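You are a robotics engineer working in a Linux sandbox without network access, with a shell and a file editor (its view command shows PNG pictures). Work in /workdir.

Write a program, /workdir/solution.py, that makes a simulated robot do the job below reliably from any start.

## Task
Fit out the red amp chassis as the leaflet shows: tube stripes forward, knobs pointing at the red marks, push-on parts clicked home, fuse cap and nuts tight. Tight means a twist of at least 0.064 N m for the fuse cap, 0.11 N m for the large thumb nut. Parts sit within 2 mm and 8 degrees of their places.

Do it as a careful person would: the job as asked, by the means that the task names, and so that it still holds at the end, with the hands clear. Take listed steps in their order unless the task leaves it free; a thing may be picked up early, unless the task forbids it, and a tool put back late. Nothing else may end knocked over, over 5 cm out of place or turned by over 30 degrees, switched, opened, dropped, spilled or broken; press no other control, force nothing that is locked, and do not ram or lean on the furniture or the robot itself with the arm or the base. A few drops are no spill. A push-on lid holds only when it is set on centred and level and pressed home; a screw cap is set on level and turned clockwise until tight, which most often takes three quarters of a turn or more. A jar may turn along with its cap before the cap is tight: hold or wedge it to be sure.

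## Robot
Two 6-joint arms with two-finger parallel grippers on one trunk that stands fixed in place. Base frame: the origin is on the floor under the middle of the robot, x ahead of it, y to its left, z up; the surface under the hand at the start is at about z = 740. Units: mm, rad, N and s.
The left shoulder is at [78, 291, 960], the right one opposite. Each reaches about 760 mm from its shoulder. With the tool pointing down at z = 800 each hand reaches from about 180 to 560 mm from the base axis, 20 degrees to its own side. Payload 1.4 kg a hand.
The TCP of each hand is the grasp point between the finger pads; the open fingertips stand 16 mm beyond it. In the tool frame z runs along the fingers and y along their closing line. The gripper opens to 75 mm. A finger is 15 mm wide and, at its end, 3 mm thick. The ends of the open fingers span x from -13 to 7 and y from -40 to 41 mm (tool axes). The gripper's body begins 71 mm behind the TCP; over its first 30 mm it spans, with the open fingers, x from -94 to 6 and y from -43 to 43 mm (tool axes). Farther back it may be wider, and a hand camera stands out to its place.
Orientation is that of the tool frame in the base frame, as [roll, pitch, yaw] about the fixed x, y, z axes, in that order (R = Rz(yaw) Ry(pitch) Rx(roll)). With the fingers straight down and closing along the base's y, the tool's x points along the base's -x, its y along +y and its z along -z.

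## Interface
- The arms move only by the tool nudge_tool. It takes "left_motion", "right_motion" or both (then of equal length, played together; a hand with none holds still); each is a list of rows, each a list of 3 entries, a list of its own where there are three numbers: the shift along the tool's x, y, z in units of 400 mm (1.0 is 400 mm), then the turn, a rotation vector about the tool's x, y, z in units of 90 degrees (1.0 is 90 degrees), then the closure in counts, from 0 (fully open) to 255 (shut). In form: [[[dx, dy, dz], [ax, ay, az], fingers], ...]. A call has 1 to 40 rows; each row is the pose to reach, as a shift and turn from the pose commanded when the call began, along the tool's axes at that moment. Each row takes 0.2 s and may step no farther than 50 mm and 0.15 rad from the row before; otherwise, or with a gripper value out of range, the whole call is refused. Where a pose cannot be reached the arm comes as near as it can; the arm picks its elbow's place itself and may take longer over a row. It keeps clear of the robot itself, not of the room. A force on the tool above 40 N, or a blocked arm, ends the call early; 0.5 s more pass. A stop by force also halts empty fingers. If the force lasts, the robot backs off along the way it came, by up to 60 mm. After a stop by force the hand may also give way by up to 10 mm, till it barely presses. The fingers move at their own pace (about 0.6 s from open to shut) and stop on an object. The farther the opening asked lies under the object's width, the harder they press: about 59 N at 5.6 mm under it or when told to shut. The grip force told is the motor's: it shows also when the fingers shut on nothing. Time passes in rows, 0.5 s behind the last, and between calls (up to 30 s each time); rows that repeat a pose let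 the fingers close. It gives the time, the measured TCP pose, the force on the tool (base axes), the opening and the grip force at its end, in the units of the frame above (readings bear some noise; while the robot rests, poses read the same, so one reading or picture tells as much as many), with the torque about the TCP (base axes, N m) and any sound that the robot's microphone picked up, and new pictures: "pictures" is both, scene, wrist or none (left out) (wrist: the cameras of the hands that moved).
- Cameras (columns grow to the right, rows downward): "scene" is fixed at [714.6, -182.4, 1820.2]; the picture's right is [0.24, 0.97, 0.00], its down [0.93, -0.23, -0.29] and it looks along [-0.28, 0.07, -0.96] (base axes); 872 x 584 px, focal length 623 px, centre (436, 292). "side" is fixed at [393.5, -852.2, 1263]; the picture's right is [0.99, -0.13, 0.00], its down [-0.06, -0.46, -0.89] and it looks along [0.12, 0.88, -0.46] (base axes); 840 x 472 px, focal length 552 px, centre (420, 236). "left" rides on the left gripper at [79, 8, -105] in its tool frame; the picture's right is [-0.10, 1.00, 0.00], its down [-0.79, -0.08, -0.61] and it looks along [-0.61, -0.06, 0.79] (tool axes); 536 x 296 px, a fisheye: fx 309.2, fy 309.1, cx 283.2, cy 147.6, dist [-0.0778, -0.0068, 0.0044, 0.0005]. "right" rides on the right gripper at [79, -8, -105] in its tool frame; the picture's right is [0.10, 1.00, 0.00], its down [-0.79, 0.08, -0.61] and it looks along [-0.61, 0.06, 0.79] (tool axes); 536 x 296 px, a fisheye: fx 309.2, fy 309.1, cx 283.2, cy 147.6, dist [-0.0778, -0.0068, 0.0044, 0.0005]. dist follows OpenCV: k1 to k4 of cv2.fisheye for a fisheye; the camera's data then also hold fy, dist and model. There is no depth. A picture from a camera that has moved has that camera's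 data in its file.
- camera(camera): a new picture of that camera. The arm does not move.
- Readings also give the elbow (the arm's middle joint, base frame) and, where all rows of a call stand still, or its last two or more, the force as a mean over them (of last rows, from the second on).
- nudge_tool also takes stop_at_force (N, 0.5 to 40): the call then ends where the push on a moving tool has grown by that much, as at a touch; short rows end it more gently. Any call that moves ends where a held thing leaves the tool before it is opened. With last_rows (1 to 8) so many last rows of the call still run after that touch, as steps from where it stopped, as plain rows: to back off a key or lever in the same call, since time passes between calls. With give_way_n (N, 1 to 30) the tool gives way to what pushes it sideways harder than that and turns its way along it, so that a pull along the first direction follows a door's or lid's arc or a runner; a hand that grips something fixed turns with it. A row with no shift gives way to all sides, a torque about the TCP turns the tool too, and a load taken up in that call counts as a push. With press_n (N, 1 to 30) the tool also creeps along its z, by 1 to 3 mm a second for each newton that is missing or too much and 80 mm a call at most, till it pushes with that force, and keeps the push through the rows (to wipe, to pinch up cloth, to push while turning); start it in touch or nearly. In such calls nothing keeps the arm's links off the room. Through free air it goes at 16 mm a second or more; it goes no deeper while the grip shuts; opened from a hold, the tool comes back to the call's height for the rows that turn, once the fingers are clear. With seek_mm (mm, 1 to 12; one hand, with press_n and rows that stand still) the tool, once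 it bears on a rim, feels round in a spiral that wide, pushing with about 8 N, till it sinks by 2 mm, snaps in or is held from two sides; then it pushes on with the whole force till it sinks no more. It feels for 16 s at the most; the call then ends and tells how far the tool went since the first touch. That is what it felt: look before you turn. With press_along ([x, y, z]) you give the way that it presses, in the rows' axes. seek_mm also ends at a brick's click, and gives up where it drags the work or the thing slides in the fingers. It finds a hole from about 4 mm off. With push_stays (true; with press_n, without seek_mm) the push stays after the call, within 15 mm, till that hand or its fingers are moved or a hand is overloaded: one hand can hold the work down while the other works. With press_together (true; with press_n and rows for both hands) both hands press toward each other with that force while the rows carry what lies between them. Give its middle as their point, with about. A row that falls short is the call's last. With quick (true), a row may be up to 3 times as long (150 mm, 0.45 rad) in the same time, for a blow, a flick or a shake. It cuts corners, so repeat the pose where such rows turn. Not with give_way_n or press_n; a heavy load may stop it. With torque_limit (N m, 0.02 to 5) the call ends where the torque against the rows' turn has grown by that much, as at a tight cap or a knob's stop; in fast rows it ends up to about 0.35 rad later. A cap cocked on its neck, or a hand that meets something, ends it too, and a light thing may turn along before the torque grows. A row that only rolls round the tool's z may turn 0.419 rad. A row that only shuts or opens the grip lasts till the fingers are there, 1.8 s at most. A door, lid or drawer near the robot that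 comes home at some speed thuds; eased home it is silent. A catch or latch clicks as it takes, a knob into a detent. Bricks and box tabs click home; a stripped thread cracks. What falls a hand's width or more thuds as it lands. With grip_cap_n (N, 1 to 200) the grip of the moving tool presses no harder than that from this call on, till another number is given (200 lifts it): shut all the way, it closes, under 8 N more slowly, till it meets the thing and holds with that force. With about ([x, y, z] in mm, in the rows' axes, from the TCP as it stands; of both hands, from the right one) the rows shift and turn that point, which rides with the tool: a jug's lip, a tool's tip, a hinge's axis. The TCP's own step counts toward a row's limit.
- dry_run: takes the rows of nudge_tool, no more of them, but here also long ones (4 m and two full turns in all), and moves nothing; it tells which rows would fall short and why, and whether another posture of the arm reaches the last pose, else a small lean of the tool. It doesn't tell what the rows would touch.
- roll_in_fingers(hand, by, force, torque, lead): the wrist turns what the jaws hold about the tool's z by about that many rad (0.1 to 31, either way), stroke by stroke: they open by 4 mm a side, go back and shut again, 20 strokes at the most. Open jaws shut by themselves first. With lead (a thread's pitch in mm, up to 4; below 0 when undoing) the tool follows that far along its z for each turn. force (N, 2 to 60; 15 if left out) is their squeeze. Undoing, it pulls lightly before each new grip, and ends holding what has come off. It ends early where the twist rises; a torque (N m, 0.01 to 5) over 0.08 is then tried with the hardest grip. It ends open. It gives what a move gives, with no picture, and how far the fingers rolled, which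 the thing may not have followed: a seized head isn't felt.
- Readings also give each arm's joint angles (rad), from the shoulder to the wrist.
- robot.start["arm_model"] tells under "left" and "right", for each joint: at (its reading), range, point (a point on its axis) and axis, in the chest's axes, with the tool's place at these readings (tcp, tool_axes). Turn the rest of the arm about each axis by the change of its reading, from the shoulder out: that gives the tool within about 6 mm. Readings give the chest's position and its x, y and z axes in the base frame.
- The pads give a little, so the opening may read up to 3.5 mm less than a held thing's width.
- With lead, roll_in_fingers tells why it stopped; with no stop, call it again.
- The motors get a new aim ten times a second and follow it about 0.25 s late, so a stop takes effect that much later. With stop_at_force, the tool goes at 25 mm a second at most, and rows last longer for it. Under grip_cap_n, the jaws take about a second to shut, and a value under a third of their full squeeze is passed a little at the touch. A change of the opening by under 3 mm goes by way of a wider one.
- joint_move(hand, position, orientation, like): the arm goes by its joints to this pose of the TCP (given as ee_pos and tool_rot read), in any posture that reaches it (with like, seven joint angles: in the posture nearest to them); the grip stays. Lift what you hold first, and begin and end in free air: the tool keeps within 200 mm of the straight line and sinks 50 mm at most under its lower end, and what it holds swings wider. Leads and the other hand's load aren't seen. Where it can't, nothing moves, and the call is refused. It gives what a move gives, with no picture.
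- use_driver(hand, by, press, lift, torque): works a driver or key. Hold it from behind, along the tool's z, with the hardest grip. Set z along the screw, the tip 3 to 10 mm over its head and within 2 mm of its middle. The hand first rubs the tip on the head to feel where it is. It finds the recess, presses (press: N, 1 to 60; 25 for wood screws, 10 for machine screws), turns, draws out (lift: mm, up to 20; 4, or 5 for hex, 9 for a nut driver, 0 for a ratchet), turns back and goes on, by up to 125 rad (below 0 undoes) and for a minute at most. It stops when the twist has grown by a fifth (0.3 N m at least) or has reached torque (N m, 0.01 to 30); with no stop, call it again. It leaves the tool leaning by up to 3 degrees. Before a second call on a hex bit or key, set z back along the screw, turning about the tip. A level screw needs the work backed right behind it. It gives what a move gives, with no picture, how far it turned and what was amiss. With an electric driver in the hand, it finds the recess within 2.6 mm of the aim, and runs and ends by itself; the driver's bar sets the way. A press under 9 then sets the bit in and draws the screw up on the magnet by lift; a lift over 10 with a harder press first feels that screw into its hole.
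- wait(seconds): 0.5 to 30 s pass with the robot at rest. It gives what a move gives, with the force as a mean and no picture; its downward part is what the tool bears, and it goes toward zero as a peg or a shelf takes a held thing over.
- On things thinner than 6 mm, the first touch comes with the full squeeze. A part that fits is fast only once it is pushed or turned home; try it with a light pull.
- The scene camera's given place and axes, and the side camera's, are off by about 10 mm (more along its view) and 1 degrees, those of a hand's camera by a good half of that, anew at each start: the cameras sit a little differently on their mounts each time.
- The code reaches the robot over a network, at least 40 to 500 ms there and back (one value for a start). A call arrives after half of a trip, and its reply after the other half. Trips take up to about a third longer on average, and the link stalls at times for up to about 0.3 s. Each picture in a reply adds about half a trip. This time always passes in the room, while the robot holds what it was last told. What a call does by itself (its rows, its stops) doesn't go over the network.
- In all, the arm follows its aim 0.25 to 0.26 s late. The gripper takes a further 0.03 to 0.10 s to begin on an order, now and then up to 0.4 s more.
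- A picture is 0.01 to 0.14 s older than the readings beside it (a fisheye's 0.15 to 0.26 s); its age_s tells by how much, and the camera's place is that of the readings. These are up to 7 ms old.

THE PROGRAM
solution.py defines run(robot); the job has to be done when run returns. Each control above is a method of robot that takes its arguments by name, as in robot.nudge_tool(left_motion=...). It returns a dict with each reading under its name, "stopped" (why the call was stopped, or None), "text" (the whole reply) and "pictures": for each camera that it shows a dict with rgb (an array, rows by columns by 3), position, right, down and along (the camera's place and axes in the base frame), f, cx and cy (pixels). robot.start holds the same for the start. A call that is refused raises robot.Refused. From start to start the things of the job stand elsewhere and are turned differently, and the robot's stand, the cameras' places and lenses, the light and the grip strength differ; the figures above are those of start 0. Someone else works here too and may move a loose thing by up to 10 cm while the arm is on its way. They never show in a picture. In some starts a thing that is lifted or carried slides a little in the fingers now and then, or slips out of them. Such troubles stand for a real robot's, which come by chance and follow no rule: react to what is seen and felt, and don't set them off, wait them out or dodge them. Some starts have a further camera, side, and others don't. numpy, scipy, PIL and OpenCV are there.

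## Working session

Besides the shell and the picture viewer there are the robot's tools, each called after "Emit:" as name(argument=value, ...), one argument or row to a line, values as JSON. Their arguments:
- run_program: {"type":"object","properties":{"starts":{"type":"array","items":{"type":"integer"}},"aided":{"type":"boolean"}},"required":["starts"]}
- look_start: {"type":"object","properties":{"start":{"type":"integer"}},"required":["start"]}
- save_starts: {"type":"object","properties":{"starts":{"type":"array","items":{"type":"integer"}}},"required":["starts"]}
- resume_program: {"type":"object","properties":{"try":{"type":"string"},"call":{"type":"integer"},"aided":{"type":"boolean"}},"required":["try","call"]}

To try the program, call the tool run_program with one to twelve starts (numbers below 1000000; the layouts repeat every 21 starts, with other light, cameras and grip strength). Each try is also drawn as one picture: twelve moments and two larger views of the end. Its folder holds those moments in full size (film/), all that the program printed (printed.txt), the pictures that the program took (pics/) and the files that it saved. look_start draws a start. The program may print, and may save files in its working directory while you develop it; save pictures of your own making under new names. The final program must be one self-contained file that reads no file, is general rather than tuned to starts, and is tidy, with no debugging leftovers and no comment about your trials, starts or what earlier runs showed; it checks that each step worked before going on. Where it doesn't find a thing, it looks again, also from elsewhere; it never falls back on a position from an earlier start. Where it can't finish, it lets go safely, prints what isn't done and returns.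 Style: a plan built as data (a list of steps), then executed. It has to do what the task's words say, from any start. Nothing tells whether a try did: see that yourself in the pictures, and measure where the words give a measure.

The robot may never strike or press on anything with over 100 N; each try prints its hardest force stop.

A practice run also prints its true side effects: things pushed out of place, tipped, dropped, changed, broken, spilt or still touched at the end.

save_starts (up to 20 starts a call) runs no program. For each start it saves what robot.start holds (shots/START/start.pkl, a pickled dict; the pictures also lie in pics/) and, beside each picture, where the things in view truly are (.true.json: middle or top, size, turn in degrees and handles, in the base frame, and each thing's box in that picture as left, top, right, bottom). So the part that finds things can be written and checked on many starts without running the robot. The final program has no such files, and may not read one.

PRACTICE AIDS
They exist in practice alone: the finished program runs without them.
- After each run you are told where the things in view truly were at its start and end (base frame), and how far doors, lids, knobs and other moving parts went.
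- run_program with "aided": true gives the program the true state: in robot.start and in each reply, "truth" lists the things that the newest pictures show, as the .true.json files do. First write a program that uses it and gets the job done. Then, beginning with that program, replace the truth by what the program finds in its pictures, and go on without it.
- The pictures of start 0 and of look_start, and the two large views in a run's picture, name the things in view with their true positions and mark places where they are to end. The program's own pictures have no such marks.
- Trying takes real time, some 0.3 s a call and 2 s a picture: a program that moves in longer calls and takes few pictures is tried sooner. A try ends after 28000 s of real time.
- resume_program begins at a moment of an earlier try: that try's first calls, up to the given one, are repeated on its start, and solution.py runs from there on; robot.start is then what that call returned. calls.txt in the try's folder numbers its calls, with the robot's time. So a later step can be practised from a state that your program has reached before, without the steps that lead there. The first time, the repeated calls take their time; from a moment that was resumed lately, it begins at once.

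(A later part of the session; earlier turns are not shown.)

```bash
cd /workdir; cat src/p5_arm.py src/p1_geometry.py
```

```text
# ---------------------------------------------------------------- the arms

SHAKE = np.array([1, 1, -1.3, 1.5, 2, 3]) * DEG
SHAKE_DECAY = np.array([.6, -.5, .4, -.3, .23, -.16, .1, -.06, 0])
FRICTION = np.array([.18, .33, .24, .2, .2, .2]) * DEG
JOINT_PLAY = np.array([.15, .06, .08, .15, .2, .3]) * DEG
ARM_ERRORS = np.r_[np.array([1.5, .8, .8, 2.5, 2.5, 3]) * DEG, 30, 30, 2.5]
STAND_LEAN = turn(Y, -.84 * DEG)
OPEN = 75


def finger_edges(opening):
    samples = []
    for side in (1, -1):
        corners = np.array([(6, 23.2, -49.4), (6, 7.3, -11), (6, 2.55, 16), (6, 0, 16), (-6.9, 0, 16), (-38, 0, -28)])
        corners = (corners + (0, opening / 2 + .33, 0)) * (1, side, 1)
        for first, inward, step in ((0, (0, -side, 0), 4), (1, (0, -side, 0), 3.4), (2, (0, 0, -1), .9),
                                    (3, (0, side, 0), 4), (4, (1, 0, 0), 4)):
            samples.append(straight(corners[first], corners[first + 1], inward, "finger", "behind", step))
    return np.vstack(samples)


class Arm:
    """One arm. Its joint angles are the true ones: the readings plus offsets that the pictures show."""

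    def __init__(self, robot, hand, world):
        self.robot, self.hand, self.world, self.side = robot, hand, world, SIDE[hand]
        self.reading = robot.start
        self.command = self.read_pose()
        self.closure = round(255 * (1 - min(self.opening, OPEN) / OPEN))
        self.errors, self.errors_cov = np.zeros(15), np.diag(np.r_[ARM_ERRORS, np.zeros(6)] ** 2)
        self.finger_mount, self.mount_cov, self.mount_found = CAMERA[hand], spread(.4, 5), False
        self.sightings = []
        self.local = np.eye(4)
        self.bias, self.drag = np.zeros((2, 6))
        self.aim = self.joints()
        self.part = self.held = self.width = self.taken = None
        self.clicked = False

    # -- where it is

    def read_pose(self):
        axes = Rotation.from_euler("xyz", self.reading[self.hand + "_tool_rot"]).as_matrix()
        return framed(axes, self.reading[self.hand + "_ee_pos"] - SHOULDER[self.hand])

    @property
    def opening(self):
        return self.reading[self.hand + "_opening"]

    @property
    def mount(self):
        return self.finger_mount @ twist(self.errors[9:])

    def root(self, errors=None):
        return self.world.base @ shift(*SHOULDER[self.hand] + (self.errors if errors is None else errors)[6:9]) @ STAND_LEAN

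    def offsets(self, q):
        return self.errors[:6] + sag(q)

    def joints(self, read_pose=None):
        read = backward(self.read_pose() if read_pose is None else read_pose)
        return read + self.offsets(read)

    def pose_at(self, q):
        return self.local @ self.root() @ forward(q)

    def pose(self):
        return self.pose_at(self.joints())

    def solve(self, poses):
        return backward(inverse(self.local @ self.root()) @ poses)

    def leeway(self, q):
        return np.minimum(leeway(q), leeway(q - self.errors[:6]))

    # -- its camera

    def picture(self):
        """A new picture, with the camera where the joints put it and the fingers masked."""
        now = self.read_pose()
        for _ in range(3):
            picture = Picture(self.robot.camera(camera=self.hand)["pictures"][self.hand])
            before, now = now, shift(*-SHOULDER[self.hand]) @ picture.told @ inverse(CAMERA[self.hand])
            if length((now - before)[:3, 3]) < 1.2:
                break
        picture.joints = backward(now) + sag(backward(now))
        pose = self.camera_at(picture.joints, self.errors)
        slopes = np.transpose([untwist(inverse(pose) @ self.camera_at(picture.joints, self.errors + step))
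                               for step in np.eye(15) * 1e-5]) * 1e5
        picture.play = slopes[:, :6] * JOINT_PLAY ** 2 @ slopes[:, :6].T + spread(.06, .4)
        picture.assume(pose, picture.play + 2 * slopes @ self.errors_cov @ slopes.T)
        self.cover_fingers(picture)
        return picture

    def camera_at(self, q, errors):
        return self.root(errors) @ forward(q + errors[:6]) @ self.finger_mount @ twist(errors[9:])

    def cover_fingers(self, picture):
        half = self.opening / 2
        pieces = [[(x, y, -71) for x in (-94, 8) for y in np.linspace(-45, 45, 7)] + [(8, y, -101) for y in (-45, 0, 45)]]
        for side in (1, -1):
            for corners in (PAD[[0, 1, 2, 6]], PAD[2:]):
                rim = np.linspace(corners, np.roll(corners, -1, 0), 6).reshape(-1, 2)
                pieces.append([(x, side * (half + y), z) for x, z in rim for y in (0, finger_thickness(z))])
        for piece in pieces:
            pixels = picture.project(carry(inverse(self.mount), piece))
            cv2.fillConvexPoly(picture.covered, cv2.convexHull(np.round(pixels).astype(np.int32)), 1)
        picture.covered = cv2.dilate(picture.covered, np.ones((7, 7), np.uint8))

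    def find_mount(self):
        """Find how the camera sits on the hand from the outline of the open fingers."""
        picture = Picture(self.robot.camera(camera=self.hand)["pictures"][self.hand])
        fingers = Body(Fixture(finger_edges(self.opening), []), np.eye(4), spread(1e-3, 1e-2))
        picture.assume(CAMERA[self.hand], spread(.4, 6))
        steps = np.arange(-15, 15.1, 1.5)
        mounts = CAMERA[self.hand] @ shift(*grid(steps, steps, np.arange(-21, 22, 3)).T)
        picture.pose = mounts[picture.agreement(fingers.shape.samples, inverse(mounts)).argmax()]
        [(count, good)] = adjust(picture, [fingers])
        self.mount_found = good > .3 * count
        if self.mount_found:
            self.finger_mount, self.mount_cov = picture.pose, picture.cov + spread(.05, .3)
        return self.mount_found

    def learn(self, picture):
        """Refit the arm's errors with one more picture whose camera pose has been measured."""
        pose, information = picture.evidence()
        weight = np.linalg.inv(np.linalg.cholesky(np.linalg.inv(information) + picture.play))
        self.sightings.append((picture.joints, pose, weight))
        joints, poses, weights = (np.array(column) for column in zip(*self.sightings))
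        mount_weight = np.linalg.inv(np.linalg.cholesky(self.mount_cov))

        def misses(errors):
            seen = weights @ untwist(inverse(self.camera_at(joints, errors)) @ poses)[..., None]
            return np.r_[seen.ravel(), errors[:9] / ARM_ERRORS, mount_weight @ errors[9:]]

        fit = least_squares(misses, self.errors, loss="soft_l1", f_scale=2, x_scale="jac")
        self.aim = self.aim + (fit.x - self.errors)[:6]
        self.errors, self.errors_cov = fit.x, np.linalg.inv(fit.jac.T @ fit.jac)

    def anchor(self, picture):
        """Until the next long move, take the hand to be where this picture shows it."""
        self.local = picture.pose @ inverse(self.camera_at(picture.joints, self.errors))

    # -- moving it

    def balls(self):
        balls = hand_balls(self.opening, self.opening)
        return np.vstack([balls, part_balls(self.part.shape, self.held)]) if self.part else balls

    def take(self, reply):
        before, self.reading = self.pose(), reply
        for sound in re.findall("snap|click|pop", "".join(re.findall("heard:.*", reply["text"]))):
            self.clicked = sound != "pop"
            if self.part and (self.clicked or self.part.latched):
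                self.part.latched = self.clicked
            elif not self.clicked:
                self.world.loosen(np.vstack(carry(np.array([before, self.pose()]), self.balls()[:, :3])))
        if reply["stopped"]:
            self.command, self.aim = self.read_pose(), self.joints()
            self.bias, self.drag = np.zeros((2, 6))
            raise (Tight if "torque" in reply["stopped"] else Trouble)(reply["stopped"])

    def send(self, rows, push=0, lead=True, **options):
        """Go through rows of joint angles, 0.2 s each, leading them by the joints' friction; push is added to press with."""
        rows, drags, poses = np.reshape(rows, (-1, 6)), [], [self.command]
        for step in np.diff([self.aim, *rows], axis=0):
            self.drag = np.clip(self.drag + step / (.06 * DEG), -1, 1) * lead
            drags.append(self.drag * FRICTION)
        for pose in forward(rows + drags + push + self.bias - self.offsets(rows)):
            step = untwist(inverse(poses[-1]) @ pose)
            count = int(max(length(step[:3]) / .145, length(step[3:]) / 48)) + 1
            poses += list(poses[-1] @ twist(np.linspace(0, step, count + 1)[1:-1])) + [pose]
        for first in range(1, len(poses), 40):
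            batch = np.array(poses[first:first + 40])
            motion = [[(step[3:] / 400).tolist(), (step[:3] / (90 * DEG)).tolist(), self.closure]
                      for step in untwist(inverse(self.command) @ batch)]
            self.command, self.aim = batch[-1], rows[-1]
            self.take(self.robot.nudge_tool(**{self.hand + "_motion": motion}, pictures="none", **options))

    def shake(self, q):
        """Go to joint angles by ever smaller swings, which leave the joints in the middle of their friction and play."""
        self.send(q + SHAKE_DECAY[:, None] * SHAKE, lead=False)

    def synchronise(self):
        """Make the commanded pose a known one."""
        position, angles = self.reading[self.hand + "_ee_pos"], self.reading[self.hand + "_tool_rot"]
        self.command = self.read_pose()
        try:
            self.take(self.robot.joint_move(hand=self.hand, position=list(position), orientation=list(angles)))
        except self.robot.Refused:
            self.shake(self.joints())
            self.command = self.read_pose()
        self.aim = self.joints(self.command)
        self.bias, self.drag = np.zeros((2, 6))

    def follow(self, path, speed=40):
        """Go along a dense path of joint angles, at up to speed mm a row; what is gripped but not carried is let go."""
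        if self.closure == 255 and self.opening > 2 and not self.part:
            self.open_to(self.opening + 9)
        poses = forward(path)
        steps = untwist(inverse(poses[:-1]) @ poses[1:])
        way = np.r_[0, np.cumsum(np.maximum(length(steps[:, 3:]), 330 * length(steps[:, :3])) + 1e-6)]
        marks = np.linspace(0, way[-1], 200)
        pace = np.minimum(speed, 3 + np.sqrt(14 * np.minimum(marks, way[-1] - marks)))
        clock = np.r_[0, np.cumsum(np.diff(marks) / pace[1:])]
        stops = np.interp(np.linspace(0, clock[-1], int(clock[-1]) + 2)[1:], clock, marks)
        self.send(resampled(path, way, stops))
        if np.abs(self.aim - self.joints()).max() > 12 * DEG:
            self.synchronise()
            raise Trouble("the arm is not where it was sent")

    def line(self, start, end):
        """The joint angles along a straight line of the tool."""
        step = untwist(inverse(start) @ end)
        count = int(max(length(step[3:]) / 5, length(step[:3]) / .03)) + 2
        return self.solve(start @ twist(np.linspace(0, step, count)))

    def slide(self, *poses, speed=12):
        """Move the tool in straight lines through poses."""
        poses = [self.pose_at(self.aim), *poses]
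        self.follow(np.vstack([self.line(*pair) for pair in zip(poses, poses[1:])]), speed)

    def settle(self, pose=None, tolerance=.8):
        """Come to rest on a pose, or on the one last aimed at."""
        q = self.aim if pose is None else self.solve(pose)
        for gain in (.9, .6, .6):
            self.shake(q)
            miss = untwist(inverse(self.pose()) @ self.pose_at(q))
            if length(miss[3:]) < tolerance and length(miss[:3]) < .6 * DEG:
                return
            self.bias = self.bias + gain * np.clip(q - self.joints(), -1.5 * DEG, 1.5 * DEG)
        if length(miss[3:]) > 5:
            raise Trouble("the hand is held off its place")

    def press(self, rows, point, force):
        """Go through rows of joint angles while pressing down at a point."""
        root, rows = inverse(self.local @ self.root()), np.array(rows)
        self.send(rows, joint_torques(rows, carry(root, [point])[0], root[:3, :3] @ (0, 0, -force)) / STIFFNESS)

    def relax(self):
        """Stop pushing on whatever the hand touches."""
        self.send(self.joints(), lead=False)

    def open_to(self, opening):
        self.closure = int(np.clip(255 * (1 - opening / OPEN), 0, 255))
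        self.send(self.aim, grip_cap_n=200)

    def shut(self, squeeze):
        self.closure = 255
        self.send([self.aim] * 3, grip_cap_n=squeeze)
"""Fit out the amp chassis as its leaflet shows.

The world frame is that of the grey board (x away from the robot, y to its left, z as in the
base frame). Every part has its origin under its middle, z along its axis and, when it is
fitted, the axes of the chassis. Units are mm, rad and N.
"""
import copy
import re
from dataclasses import dataclass, field

import cv2
import numpy as np
from scipy.ndimage import gaussian_filter
from scipy.optimize import least_squares
from scipy.spatial.transform import Rotation

DEG = np.pi / 180
X, Y, Z = 0, 1, 2


class Trouble(Exception):
    """A step did not work and may be tried again."""


class Lost(Exception):
    """The job cannot go on."""


class Blocked(Trouble):
    """There is no clear way for the arm."""


class Tight(Trouble):
    """A turn has met the twist at which it was to stop."""


# ---------------------------------------------------------------- poses and kinematics

def turn(axis, angle):
    """Rotation(s) about a coordinate axis, as 4 x 4 matrices."""
    angle = np.asarray(angle, float)
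    i, j = (axis + 1) % 3, (axis + 2) % 3
    pose = np.zeros(angle.shape + (4, 4))
    pose[..., axis, axis] = pose[..., 3, 3] = 1
    pose[..., i, i] = pose[..., j, j] = np.cos(angle)
    pose[..., j, i] = np.sin(angle)
    pose[..., i, j] = -pose[..., j, i]
    return pose


def shift(x=0, y=0, z=0):
    """Translation(s), as 4 x 4 matrices."""
    x, y, z = np.broadcast_arrays(x, y, z)
    pose = np.zeros(x.shape + (4, 4)) + np.eye(4)
    pose[..., 0, 3], pose[..., 1, 3], pose[..., 2, 3] = x, y, z
    return pose


def twist(vector):
    """The pose(s) of a rotation vector followed by a translation."""
    vector = np.asarray(vector, float)
    pose = shift(vector[..., 3], vector[..., 4], vector[..., 5])
    turns = Rotation.from_rotvec(vector[..., :3].reshape(-1, 3)).as_matrix()
    pose[..., :3, :3] = turns.reshape(vector.shape[:-1] + (3, 3))
    return pose


def untwist(pose):
    return np.concatenate([Rotation.from_matrix(pose[..., :3, :3]).as_rotvec(), pose[..., :3, 3]], -1)


def inverse(pose):
    result = np.zeros_like(pose)
    result[..., :3, :3] = np.swapaxes(pose[..., :3, :3], -1, -2)
    result[..., :3, 3:] = -result[..., :3, :3] @ pose[..., :3, 3:]
    result[..., 3, 3] = 1
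    return result


def carry(pose, points):
    """Points (n x 3) moved by one pose, or by each of several."""
    return np.asarray(points, float) @ np.swapaxes(pose[..., :3, :3], -1, -2) + pose[..., None, :3, 3]


def framed(axes, place):
    """The pose with the nearest true rotation to these axes (columns)."""
    left, _, right = np.linalg.svd(np.asarray(axes, float))
    pose = shift(*place)
    pose[:3, :3] = left @ right
    return pose


def about(pose, motion):
    """A motion given in the frame of pose, as a motion of the world."""
    return pose @ motion @ inverse(pose)


def length(vectors):
    return np.linalg.norm(vectors, axis=-1)


def unit(vectors):
    return vectors / (length(vectors)[..., None] + 1e-12)


def resampled(path, way, marks):
    """The rows of a path at some marks along its way."""
    return np.transpose([np.interp(marks, way, column) for column in np.transpose(path)])


def wrapped(angle):
    return (angle + np.pi) % (2 * np.pi) - np.pi


def heading(pose, axis=X):
    return np.arctan2(pose[..., 1, axis], pose[..., 0, axis])


def spread(turn_xyz, shift_xyz):
    """A pose covariance from deviations in degrees and in mm."""
    return np.diag(np.r_[np.broadcast_to(turn_xyz, 3) * DEG, np.broadcast_to(shift_xyz, 3)] ** 2)


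def recast(cov, frame):
    """A pose covariance given in some frame, in the axes in which that frame's pose is given."""
    lever = np.eye(6)
    lever[3:, :3] = np.cross(np.eye(3), frame[:3, 3])
    change = lever @ np.kron(np.eye(2), frame[:3, :3])
    return change @ cov @ change.T


SIDE = {"left": 1, "right": -1}
SHOULDER = {hand: np.array([60., 300 * side, 960]) for hand, side in SIDE.items()}
LINKS = [(Z, (0, 0, 0)), (Y, (20, 0, 0)), (Y, (0, 0, 264)), (Y, (-60, 0, 245)), (X, (0, 0, 73.8)), (Z, (0, 0, 0))]
FLANGE = np.array([44, 0, 166.6])
LOWEST = np.array([-2.5, -1.5, 0.04, -1.535, -1.535, -2.059])
HIGHEST = np.array([2.5, 2.05, 3.0, 1.535, 1.535, 2.059])
STRAIGHT_ELBOW = np.arctan2(60, 245)
STIFFNESS = np.array([80, 80, 80, 10, 10, 10]) * 1000.
GIVE = np.array([0, .09, .1, .38, .79, 0]) * DEG / 100
DOWN = np.diag([-1., 1, -1, 1])


def joint_frames(q):
    frames, pose = [], np.eye(4)
    for k, (axis, place) in enumerate(LINKS):
        pose = pose @ shift(*place) @ turn(axis, q[..., k])
        frames.append(pose)
    return frames


def forward(q):
    """The tool's pose(s) from the shoulder."""
    return joint_frames(np.asarray(q, float))[-1] @ shift(*FLANGE)


def backward(pose):
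    """The joint angles for tool pose(s) from the shoulder; out of reach, the elbow is straight."""
    wrist = pose[..., :3, 3] - pose[..., :3, :3] @ FLANGE
    swing = np.arctan2(wrist[..., 1], wrist[..., 0])
    axes = turn(Z, -swing) @ pose
    pitch = np.arctan2(axes[..., 0, 2], axes[..., 2, 2]) % (2 * np.pi)
    out = np.hypot(wrist[..., 0], wrist[..., 1]) - 20 - 73.8 * np.sin(pitch)
    up = wrist[..., 2] - 73.8 * np.cos(pitch)
    forearm = np.hypot(245, 60)
    bend = np.arccos(np.clip((out ** 2 + up ** 2 - 264 ** 2 - forearm ** 2) / (2 * 264 * forearm), -1, 1))
    lean = np.arctan2(out, up) - np.arctan2(forearm * np.sin(bend), 264 + forearm * np.cos(bend))
    elbow = bend + STRAIGHT_ELBOW
    return np.stack([swing, lean, elbow, pitch - lean - elbow, np.arcsin(np.clip(-axes[..., 1, 2], -1, 1)),
                     np.arctan2(axes[..., 1, 0], axes[..., 1, 1])], -1)


def leeway(q):
    """How far the joints are from their limits and the elbow from being straight."""
    return np.minimum(np.minimum(q - LOWEST, HIGHEST - q).min(-1), (q[..., 2] - STRAIGHT_ELBOW - .1) / 3)


def joint_torques(q, point, force):
    """The joint torques that press with a force at a point, both from the shoulder."""
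    return np.stack([(np.cross(point - frame[..., :3, 3], force) * frame[..., :3, axis]).sum(-1)
                     for frame, (axis, _) in zip(joint_frames(q), LINKS)], -1)


def sag(q):
    """How far the hand's weight bends each joint beyond its reading."""
    return GIVE * joint_torques(q, carry(joint_frames(q)[-1], [(0, 0, 70)])[..., 0, :], (0, 0, -1))


def pointing(place, yaw, pitch):
    """The tool pose(s) at a place, with the fingers swung forward from straight down."""
    return shift(*place) @ turn(Z, yaw) @ turn(Y, -np.asarray(pitch)) @ DOWN
```

```bash
cd /workdir; cat src/p6_planning.py
```

```text
# ---------------------------------------------------------------- grasps, regrasps and paths

SPINS = np.arange(24) * 15 * DEG
ROLLED = (np.arange(24)[:, None] + np.arange(24)) % 24
NEVER = 1e3
REGRASP_COST, TOO_HARD = 6, 50
FINGER_ROOM, TIGHT_ROOM = 11, 6


def on_pad(points):
    """How far inside a finger's face points of the tool's frame lie."""
    return np.array([cv2.pointPolygonTest(PAD, (float(x), float(z)), True) for x, _, z in points])


def squared(kind, held):
    """How a part lies in the hand once the pads have turned its axis into their plane and pushed it to the middle."""
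    axis = held[:3, Z]
    pivot = held[:3, 3] + axis * np.clip(((0, 0, 8) - held[:3, 3]) @ axis, 0, kind.height)
    if abs(axis[Y]) > .75:
        return shift(y=-carry(held, [kind.middle])[0, Y]) @ held
    swing = np.cross(axis, unit(axis * (1, 0, 1)))
    return shift(y=-pivot[Y]) @ about(shift(*pivot), twist(np.r_[unit(swing) * np.arcsin(length(swing)), 0, 0, 0])) @ held


class Grasps:
    """The ways to hold a kind of part: poses[spin, hold] is the tool in the part's frame."""

    def __init__(self, kind):
        holds, costs, widths, pitches = [], [], [], []
        for grip in kind.grips:
            band, width, spins = grip.band, grip.width, grip.spins
            levels = np.arange(0, kind.height + .1, 1.)
            in_band = (levels >= band[0]) & (levels <= band[1])
            wider = (np.interp(levels, kind.levels, kind.radii) > width / 2 + .4) & ~in_band
            heights = {max(band[1] - 12, np.mean(band)), min(band[0] + 12, np.mean(band))}
            slants = [slant * DEG for slant in range(-180, 181, 10) if grip.slants[0] <= abs(slant) <= grip.slants[1]]
            for pitch, height, depth, aside in grid(slants, sorted(heights), kind.depths, kind.asides):
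                corner = 4 * np.sin(2 * pitch) * (depth > 9 and kind.height < 22)
                hold = pointing((aside, 0, height), 0, pitch) @ shift(1.5 + max(8 - depth, 0) / 4 - corner, 0, -depth)
                axis = carry(inverse(hold), np.outer(levels, (0, 0, 1)) + (aside, 0, 0))
                inside = on_pad(axis)
                touch = (inside[in_band] > 1.5).sum()
                wanted = min(band[1] - band[0], 22)
                if touch < min(6, wanted) or (inside[wider] > -2.5).any() or axis[:, Z].min() < kind.radius - 64:
                    continue
                cost = 2 * max(1 - touch / wanted, 0) + (max(depth - 4, 0) / 8) ** 2 + abs(aside) / 50
                holds.append(hold), widths.append(width), pitches.append(pitch)
                costs.append([cost if spins is None or round(spin / DEG) in spins else NEVER for spin in SPINS])
        self.poses = turn(Z, SPINS)[:, None] @ np.array(holds)
        self.cost, self.widths, self.pitches = np.transpose(costs), np.array(widths), np.array(pitches)


@dataclass(eq=False)
class Goal:
    """Where a part is to go, from how high it must be lowered, and whether it is to be screwed on there."""
    pose: np.ndarray
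    lift: float = 25
    screwed: bool = False

    def rate(self, costs, poses):
        """From the costs of the hand's poses at each spin, those of arriving with them."""
        pitch = np.arccos(np.clip(-poses[..., Z, Z], -1, 1)) / DEG
        strokes = np.cumprod([np.roll(costs, k, 0) < costs.min(0) + 2.5 for k in range(1, 13)], 0).sum(0)
        turning = np.where(strokes > 2, 30 / np.maximum(strokes, 1), NEVER) * self.screwed
        return costs + turning + 1.5 * (pitch / 45) ** 2 + (np.maximum(pitch - 42, 0) / 6) ** 2 + NEVER * (pitch > 57)


@dataclass(eq=False)
class Move:
    """A grasp and where it takes the part: to its goal, or to a rest at which to take a new grip."""
    cost: float
    arm: Arm
    grasp: np.ndarray
    width: float
    target: np.ndarray
    final: bool
    room: float = FINGER_ROOM


class Planner:
    def __init__(self, world, arms):
        self.world, self.arms = world, arms
        self.grasps, self.rng = {}, np.random.default_rng(0)

    def grasps_of(self, kind):
        if kind not in self.grasps:
            self.grasps[kind] = Grasps(kind)
        return self.grasps[kind]

    def pose_costs(self, arm, poses, width, part, lift=25, room=FINGER_ROOM):
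        """How awkward each tool pose is, for the joints and for the room round the hand. Lying parts may be nudged."""
        world, balls = self.world, hand_balls(width, width + room)
        slack = np.minimum(arm.leeway(arm.solve(poses)), arm.leeway(arm.solve(shift(z=lift) @ poses)))
        costs = np.where((slack > .015) & (poses[:, Z, Z] < -.25), 3 * np.maximum(1 - slack / .2, 0) ** 2 + 6 * np.maximum(1 - slack / .08, 0), NEVER)
        lying = [other for other in world.parts if other is not part and not upright(other.pose)]
        firm, upper = world.solids([world.floor, part, *lying]), balls[:, Z] < -30
        checks = [(Solids([world.floor]), balls, 2.5, 12), (firm, balls[upper], 10, 12), (firm, balls[~upper], 7, 12)]
        for solids, balls, wanted, hardness in checks + [(Solids([other]), balls, 4, 1.5) for other in lying]:
            left = np.flatnonzero(costs < NEVER)
            gap = solids.clearance(poses[left], balls, wanted)
            costs[left] += np.where(gap > -7, 5 * (1 - np.maximum(gap, 0) / wanted) ** 2 - hardness * np.minimum(gap, 0), NEVER)
        return costs

    def rest_costs(self, arm, part, rest, lift=25, spins=slice(None)):
        """The cost of every grasp of a part at a pose."""
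        grasps = self.grasps_of(part.shape)
        costs = np.full(grasps.cost.shape, NEVER)
        for width in set(grasps.widths):
            chosen = np.zeros(costs.shape, bool)
            chosen[spins] = grasps.widths == width
            costs[chosen] = self.pose_costs(arm, rest @ grasps.poses[chosen], width, part, lift)
        return costs

    def free_spot(self, arms, part):
        """An open, level place within easy reach of these arms."""
        if part.shape is GUARD:
            return put_down(GUARD, shift(*GUARD.holders[0][0]))
        places = grid(np.arange(-190, 120, 15), np.arange(-465, 466, 15), [BOARD + 6])
        edge = np.abs((np.abs(places[:, :2] - (-50, 0)) - (160, 360)).max(1))
        solids = self.world.solids([self.world.floor, part])
        room = np.minimum(solids.distance(places), solids.distance(places + (0, 0, 60)))
        strain = np.max([np.abs(length(places[:, :2] - arm.root()[:2, 3]) - 350) for arm in arms], 0)
        need = part.shape.height / 2 + 20
        merit = np.minimum(room, 90) - strain / 5 - 3 * np.maximum(need - edge, 0) - (NEVER if part.shape is FUSE else 25) * ~on_board(places)
        place = places[merit.argmax()]
        return shift(*place[:2], floor_under(place))

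    def rests(self, arms, part):
        """The poses in which a part may be put down, each with its extra cost."""
        kind, spot = part.shape, self.free_spot(arms, part)
        tilts = kind.tilts if 180 in kind.tilts else kind.tilts[:2]
        return [(put_down(kind, spot @ turn(Z, angle) @ turn(Y, tilt * DEG) @ shift(*-kind.middle)), min(tilt, 2))
                for tilt in tilts for angle in (SPINS[::2] if tilt % 180 else [0])]

    def choices(self, arms, part, goal, regrasps):
        """Where the part may be taken next: the poses, what the rest of the way costs, and per arm the cost of each grasp there."""
        grasps, turns = self.grasps_of(part.shape), ROLLED[:1] if part.shape.keyed else ROLLED
        tables = np.array([goal.rate(self.rest_costs(arm, part, goal.pose, goal.lift), grasps.poses)[turns] for arm in arms])
        targets, onward = goal.pose @ turn(Z, SPINS[:len(turns)]), np.zeros(len(turns))
        if regrasps:
            rests = self.rests(arms, part)
            targets = np.concatenate([targets] + [put_down(part.shape, rest @ turn(Z, SPINS)) for rest, _ in rests])
            tables = np.concatenate([tables] + [[self.rest_costs(arm, part, rest, spins=slice(None, None, 1 if abs(rest[Z, Z]) > .99 else 12))[ROLLED]
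                                                 for arm in arms] for rest, _ in rests], 1)
            extras = np.repeat([REGRASP_COST + extra for _, extra in rests], len(SPINS))
            onward = np.r_[onward, np.full(len(extras), NEVER)]
            for _ in range(regrasps):
                holding = (tables + onward[:, None, None]).min(1, keepdims=True) + grasps.cost
                onward[len(turns):] = extras + (tables[:, len(turns):] + holding).min((0, 2, 3))
        return targets, onward, tables, len(turns)

    def effort(self, part):
        """How hard it is to take a part and to stand it up."""
        costs = min((self.rest_costs(arm, part, part.pose) + self.grasps_of(part.shape).cost).min() for arm in self.arms)
        return min(costs, 20) + 3 * (not upright(part.pose)) + 10 * part.shape.least / part.score

    def plan_pick(self, part, goal):
        """The grasp that begins the cheapest way to the goal."""
        grasps, moves = self.grasps_of(part.shape), []
        here = {arm: self.rest_costs(arm, part, part.pose) + grasps.cost + part.shunned(grasps.poses) for arm in self.arms}
        able = [arm for arm in self.arms if here[arm].min() < TOO_HARD]
        for arms, regrasps in [([arm], regrasps) for regrasps in (0, 3) for arm in able] + [(self.arms, 3)] * bool(able):
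            if regrasps and min(move.cost for move in moves) < min(here[arm].min() for arm in arms) + REGRASP_COST * len(arms) ** 2 + 4:
                continue
            targets, onward, tables, finals = self.choices(arms, part, goal, regrasps)
            costs = tables + onward[:, None, None] + np.array([here[arm] for arm in arms])[:, None]
            arm, way, spin, hold = np.unravel_index(costs.argmin(), costs.shape)
            moves.append(Move(costs.min(), arms[arm], grasps.poses[spin, hold], grasps.widths[hold], targets[way], way < finals))
        best = min(moves, key=lambda move: move.cost, default=None)
        easiest = min(costs.min() for costs in here.values())
        if easiest > REGRASP_COST and part.shape is not GUARD:
            fetch = self.plan_fetch(min(self.arms, key=lambda arm: length(arm.root()[:3, 3] - part.middle)), part)
            fetch.cost += REGRASP_COST
            best = fetch if fetch.cost < min(easiest, TOO_HARD) else best
        if not best or best.cost >= NEVER:
            raise Blocked(f"no way to take the {part.shape.name}")
        return best

    def rough_grasps(self, arm, part, settings):
        """The grasps, widths and costs for rows of yaw, pitch, roll (in degrees), height on the part and depth."""
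        kind, (yaw, pitch, roll, height, depth) = part.shape, settings.T
        axes = inverse(part.pose) @ pointing(part.pose[:3, 3], yaw * DEG, pitch * DEG) @ turn(X, roll * DEG)
        grasps, skew = shift(z=height) @ axes @ shift(z=-depth), np.abs(np.arcsin(np.clip(axes[:, Z, Y], -1, 1)))
        costs, widths = np.full(len(grasps), NEVER), np.zeros(len(grasps))
        usable = ((skew < 32 * DEG) | (kind.height < 30)) & (arm.leeway(arm.solve(part.pose @ grasps)) > .015)
        x, y, z = np.moveaxis(np.float32(carry(inverse(grasps[usable]), kind.hull)), -1, 0)
        between = np.abs(y) * ((x < 7) & (z < 17) & (x > -8 + .7 * (z - 16)))
        widths[usable] = 2 * np.ceil(between.max(1))
        bulge = widths[usable] - 2 * (between * ((np.abs(x + 1) < 8) & (np.abs(z - depth[usable, None]) < 8))).max(1)
        costs[usable] = np.minimum(bulge, 8) + NEVER * (z.min(1) < -60)
        costs += 6 * np.sin(2 * skew) ** 2 + ((depth - 5) / 3.5) ** 2 + np.abs(height - kind.height / 2) / 15 + part.shunned(grasps)
        for width in set(widths[costs < NEVER]):
            chosen = (widths == width) & (costs < NEVER)
            costs[chosen] += self.pose_costs(arm, part.pose @ grasps[chosen], width, part, 15, TIGHT_ROOM)
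        return grasps, widths, costs

    def plan_fetch(self, arm, part):
        """A rough grasp, perhaps askew and with little room, to get a part out of a corner."""
        kind, rng = part.shape, np.random.default_rng(0)
        bands = np.array([grip.band for grip in kind.grips])
        low, high = (19, kind.height - 12) if kind.height > 50 else (bands.min() + 2, bands.max() - 2)
        limits = np.array([(-360, -55, -60, low, 5), (360, 60, 60, high, 13)])
        settings = rng.uniform(*limits, (12000, 5))
        for scatter in (1, .7, .4, 0):
            grasps, widths, costs = self.rough_grasps(arm, part, settings)
            order = np.argsort(costs)[:25]
            nearby = settings[order] + scatter * rng.normal(size=(40, 25, 5)) * (9, 5, 5, kind.height / 15, 1.5)
            settings = np.vstack([settings[order], np.clip(nearby.reshape(-1, 5), *limits)])
        return Move(costs.min(), arm, grasps[order[0]], widths[order[0]], None, False, TIGHT_ROOM)

    def plan_carry(self, arm, goal, straight=True):
        """Where best to take the held part; unless straight, not yet to its goal."""
        part, grasp, rng = arm.part, inverse(arm.held), np.random.default_rng(0)
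        swings = turn(Z, rng.uniform(-np.pi, np.pi, 900) * (part.shape is not GUARD))
        if part.shape.extent < 35:
            swings = swings @ twist(rng.normal(size=(900, 6)) * (.6, .6, 0, 0, 0, 0))
        attitude = framed(arm.taken[:3, :3], (0, 0, 0)) @ shift(*-part.shape.middle)
        targets = put_down(part.shape, self.free_spot([arm], part) @ swings @ attitude)
        costs = self.pose_costs(arm, targets @ grasp, arm.width, part, room=TIGHT_ROOM) + TOO_HARD - 15 * targets[:, Z, Z]
        best = Move(costs.min(), arm, grasp, arm.width, targets[costs.argmin()], False)
        for arms, regrasps in ([arm], 0), ([arm], 3), (self.arms, 3):
            if best.cost > REGRASP_COST * len(arms) ** 2 + 3:
                targets, onward, _, finals = self.choices(arms, part, goal, regrasps)
                poses = targets @ grasp
                costs = goal.rate(self.pose_costs(arm, poses[:finals], arm.width, part, goal.lift), poses[:finals]) + NEVER * (not straight)
                costs = np.r_[costs, self.pose_costs(arm, poses[finals:], arm.width, part, room=TIGHT_ROOM) + onward[finals:]]
                if costs.min() < best.cost:
                    best = Move(costs.min(), arm, grasp, arm.width, targets[costs.argmin()], costs.argmin() < finals)
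        if best.cost >= NEVER:
            raise Blocked(f"nowhere to put the {part.shape.name}")
        return best

    def stroke(self, arm, target):
        """Between which angles the held part can be turned at its target."""
        angles = np.arange(-40, 41) * 5 * DEG
        costs = self.pose_costs(arm, target @ turn(Z, angles) @ inverse(arm.held), arm.width, arm.part, 8)
        free = costs < costs[37:41].min() + 2.5
        first, last = angles[40 + np.cumprod(free[41:]).sum()], angles[40 - max(np.cumprod(free[39::-1]).sum(), 4)]
        first = min(first, max(last + 170 * DEG, 0))
        return first, max(last, first - 170 * DEG)

    def margins(self, arm, path, wanted=20):
        """The share of the wanted clearance that each point of a path has to spare; near its ends less is wanted."""
        poses = arm.pose_at(path)
        gaps = self.world.solids([arm.part]).clearance(poses, arm.balls(), wanted + 1)
        way = np.r_[0, np.cumsum(length(np.diff(poses[:, :3, 3], axis=0)))]
        needed = np.minimum(wanted, np.minimum(gaps[0] + way / 8, gaps[-1] + (way[-1] - way) / 8) - 1)
        return (gaps - needed) / np.maximum(needed, 5)

    def route(self, arm, goal):
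        """A clear path of joint angles from where the arm is."""
        def raised(q, height):
            pose = arm.pose_at(q)
            lifts = shift(z=np.linspace(0, max(height - pose[Z, 3], 0), 4)[1:])
            lowest = np.minimum(np.maximum(LOWEST + .08, [-9, -9, STRAIGHT_ELBOW + .3, -9, -9, -9]), q)
            return list(np.clip(arm.solve(lifts @ pose), lowest, np.maximum(HIGHEST - .08, q)))

        def rated(corners):
            way = np.r_[0, np.cumsum(np.abs(np.diff(corners, axis=0)) @ (45, 45, 35, 25, 20, 12) + 1e-6)]
            path = resampled(corners, way, np.linspace(0, way[-1], int(way[-1]) + 3))
            margins = self.margins(arm, path)
            return margins.min(), margins.argmin(), path

        options = [[arm.aim, goal]]
        options += [[arm.aim, *raised(arm.aim, height), *raised(goal, height)[::-1], goal]
                    for height in (830, 880, 930, 980, 1030, 1080)]
        options += [[arm.aim, *raised(arm.aim, height), np.array([arm.aim[0], .1, 1.5, 1.2, 0, arm.aim[5]]),
                     np.array([goal[0], .1, 1.5, 1.2, 0, goal[5]]), *raised(goal, height)[::-1], goal] for height in (0, 900, 1000)]
        best = -np.inf, 0, None
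        for corners in options:
            if best[0] < 0:
                best = max(best, rated(corners), key=lambda entry: entry[0])
        for bend in self.rng.normal(size=(150, 6)) * (.06, .08, .1, .12, .12, .12):
            margin, worst, path = best
            if margin > -.15:
                break
            bent = path + np.outer(np.interp(range(len(path)), (0, worst, len(path) - 1), (0, 1, 0)), bend)
            if (arm.leeway(bent) >= np.minimum(arm.leeway(path), .03)).all():
                best = max(best, rated(bent), key=lambda entry: entry[0])
        if best[0] < -.6:
            raise Blocked("no clear way for the arm")
        return best[2]

    def standoff(self, arm, pose, opening):
        """The best pose from which to come to a grasp in a straight line, or to which to leave it."""
        ways = unit(np.array([(0, 0, up) - (1 - up) * pose[:3, Z] for up in (.5, 1, 0)] + [-pose[:3, Z] * (1, 1, .3)]))
        distances = np.arange(10, 101, 10)
        poses = shift(*(ways[:, None] * distances[:, None]).reshape(-1, 3).T) @ pose
        gaps = self.world.solids().clearance(poses, hand_balls(opening, opening), 16).reshape(len(ways), -1)
        strain = 100 * np.maximum(.03 - arm.leeway(arm.solve(poses)), 0).reshape(gaps.shape)
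        merit = np.minimum.accumulate(np.minimum(gaps, 6) - strain, 1) + gaps / 2 - distances / 40 - NEVER * (distances < 40)
        return poses[merit.argmax()]

    def widest(self, arm, part, width):
        """How far the fingers may open to let go of a part."""
        openings = np.minimum(width + np.array([7, 9, 11, 13, 16, 19, 22]), OPEN)
        poses = shift(z=np.array([0, 10, 20])) @ arm.pose()
        gaps = [self.world.solids([part, self.world.floor]).clearance(poses, hand_balls(opening, opening), 12).min() for opening in openings]
        return openings[np.minimum((openings - width) / 2 - 1.5, np.array(gaps) + max(3 - gaps[0], 0)).argmax()]
```

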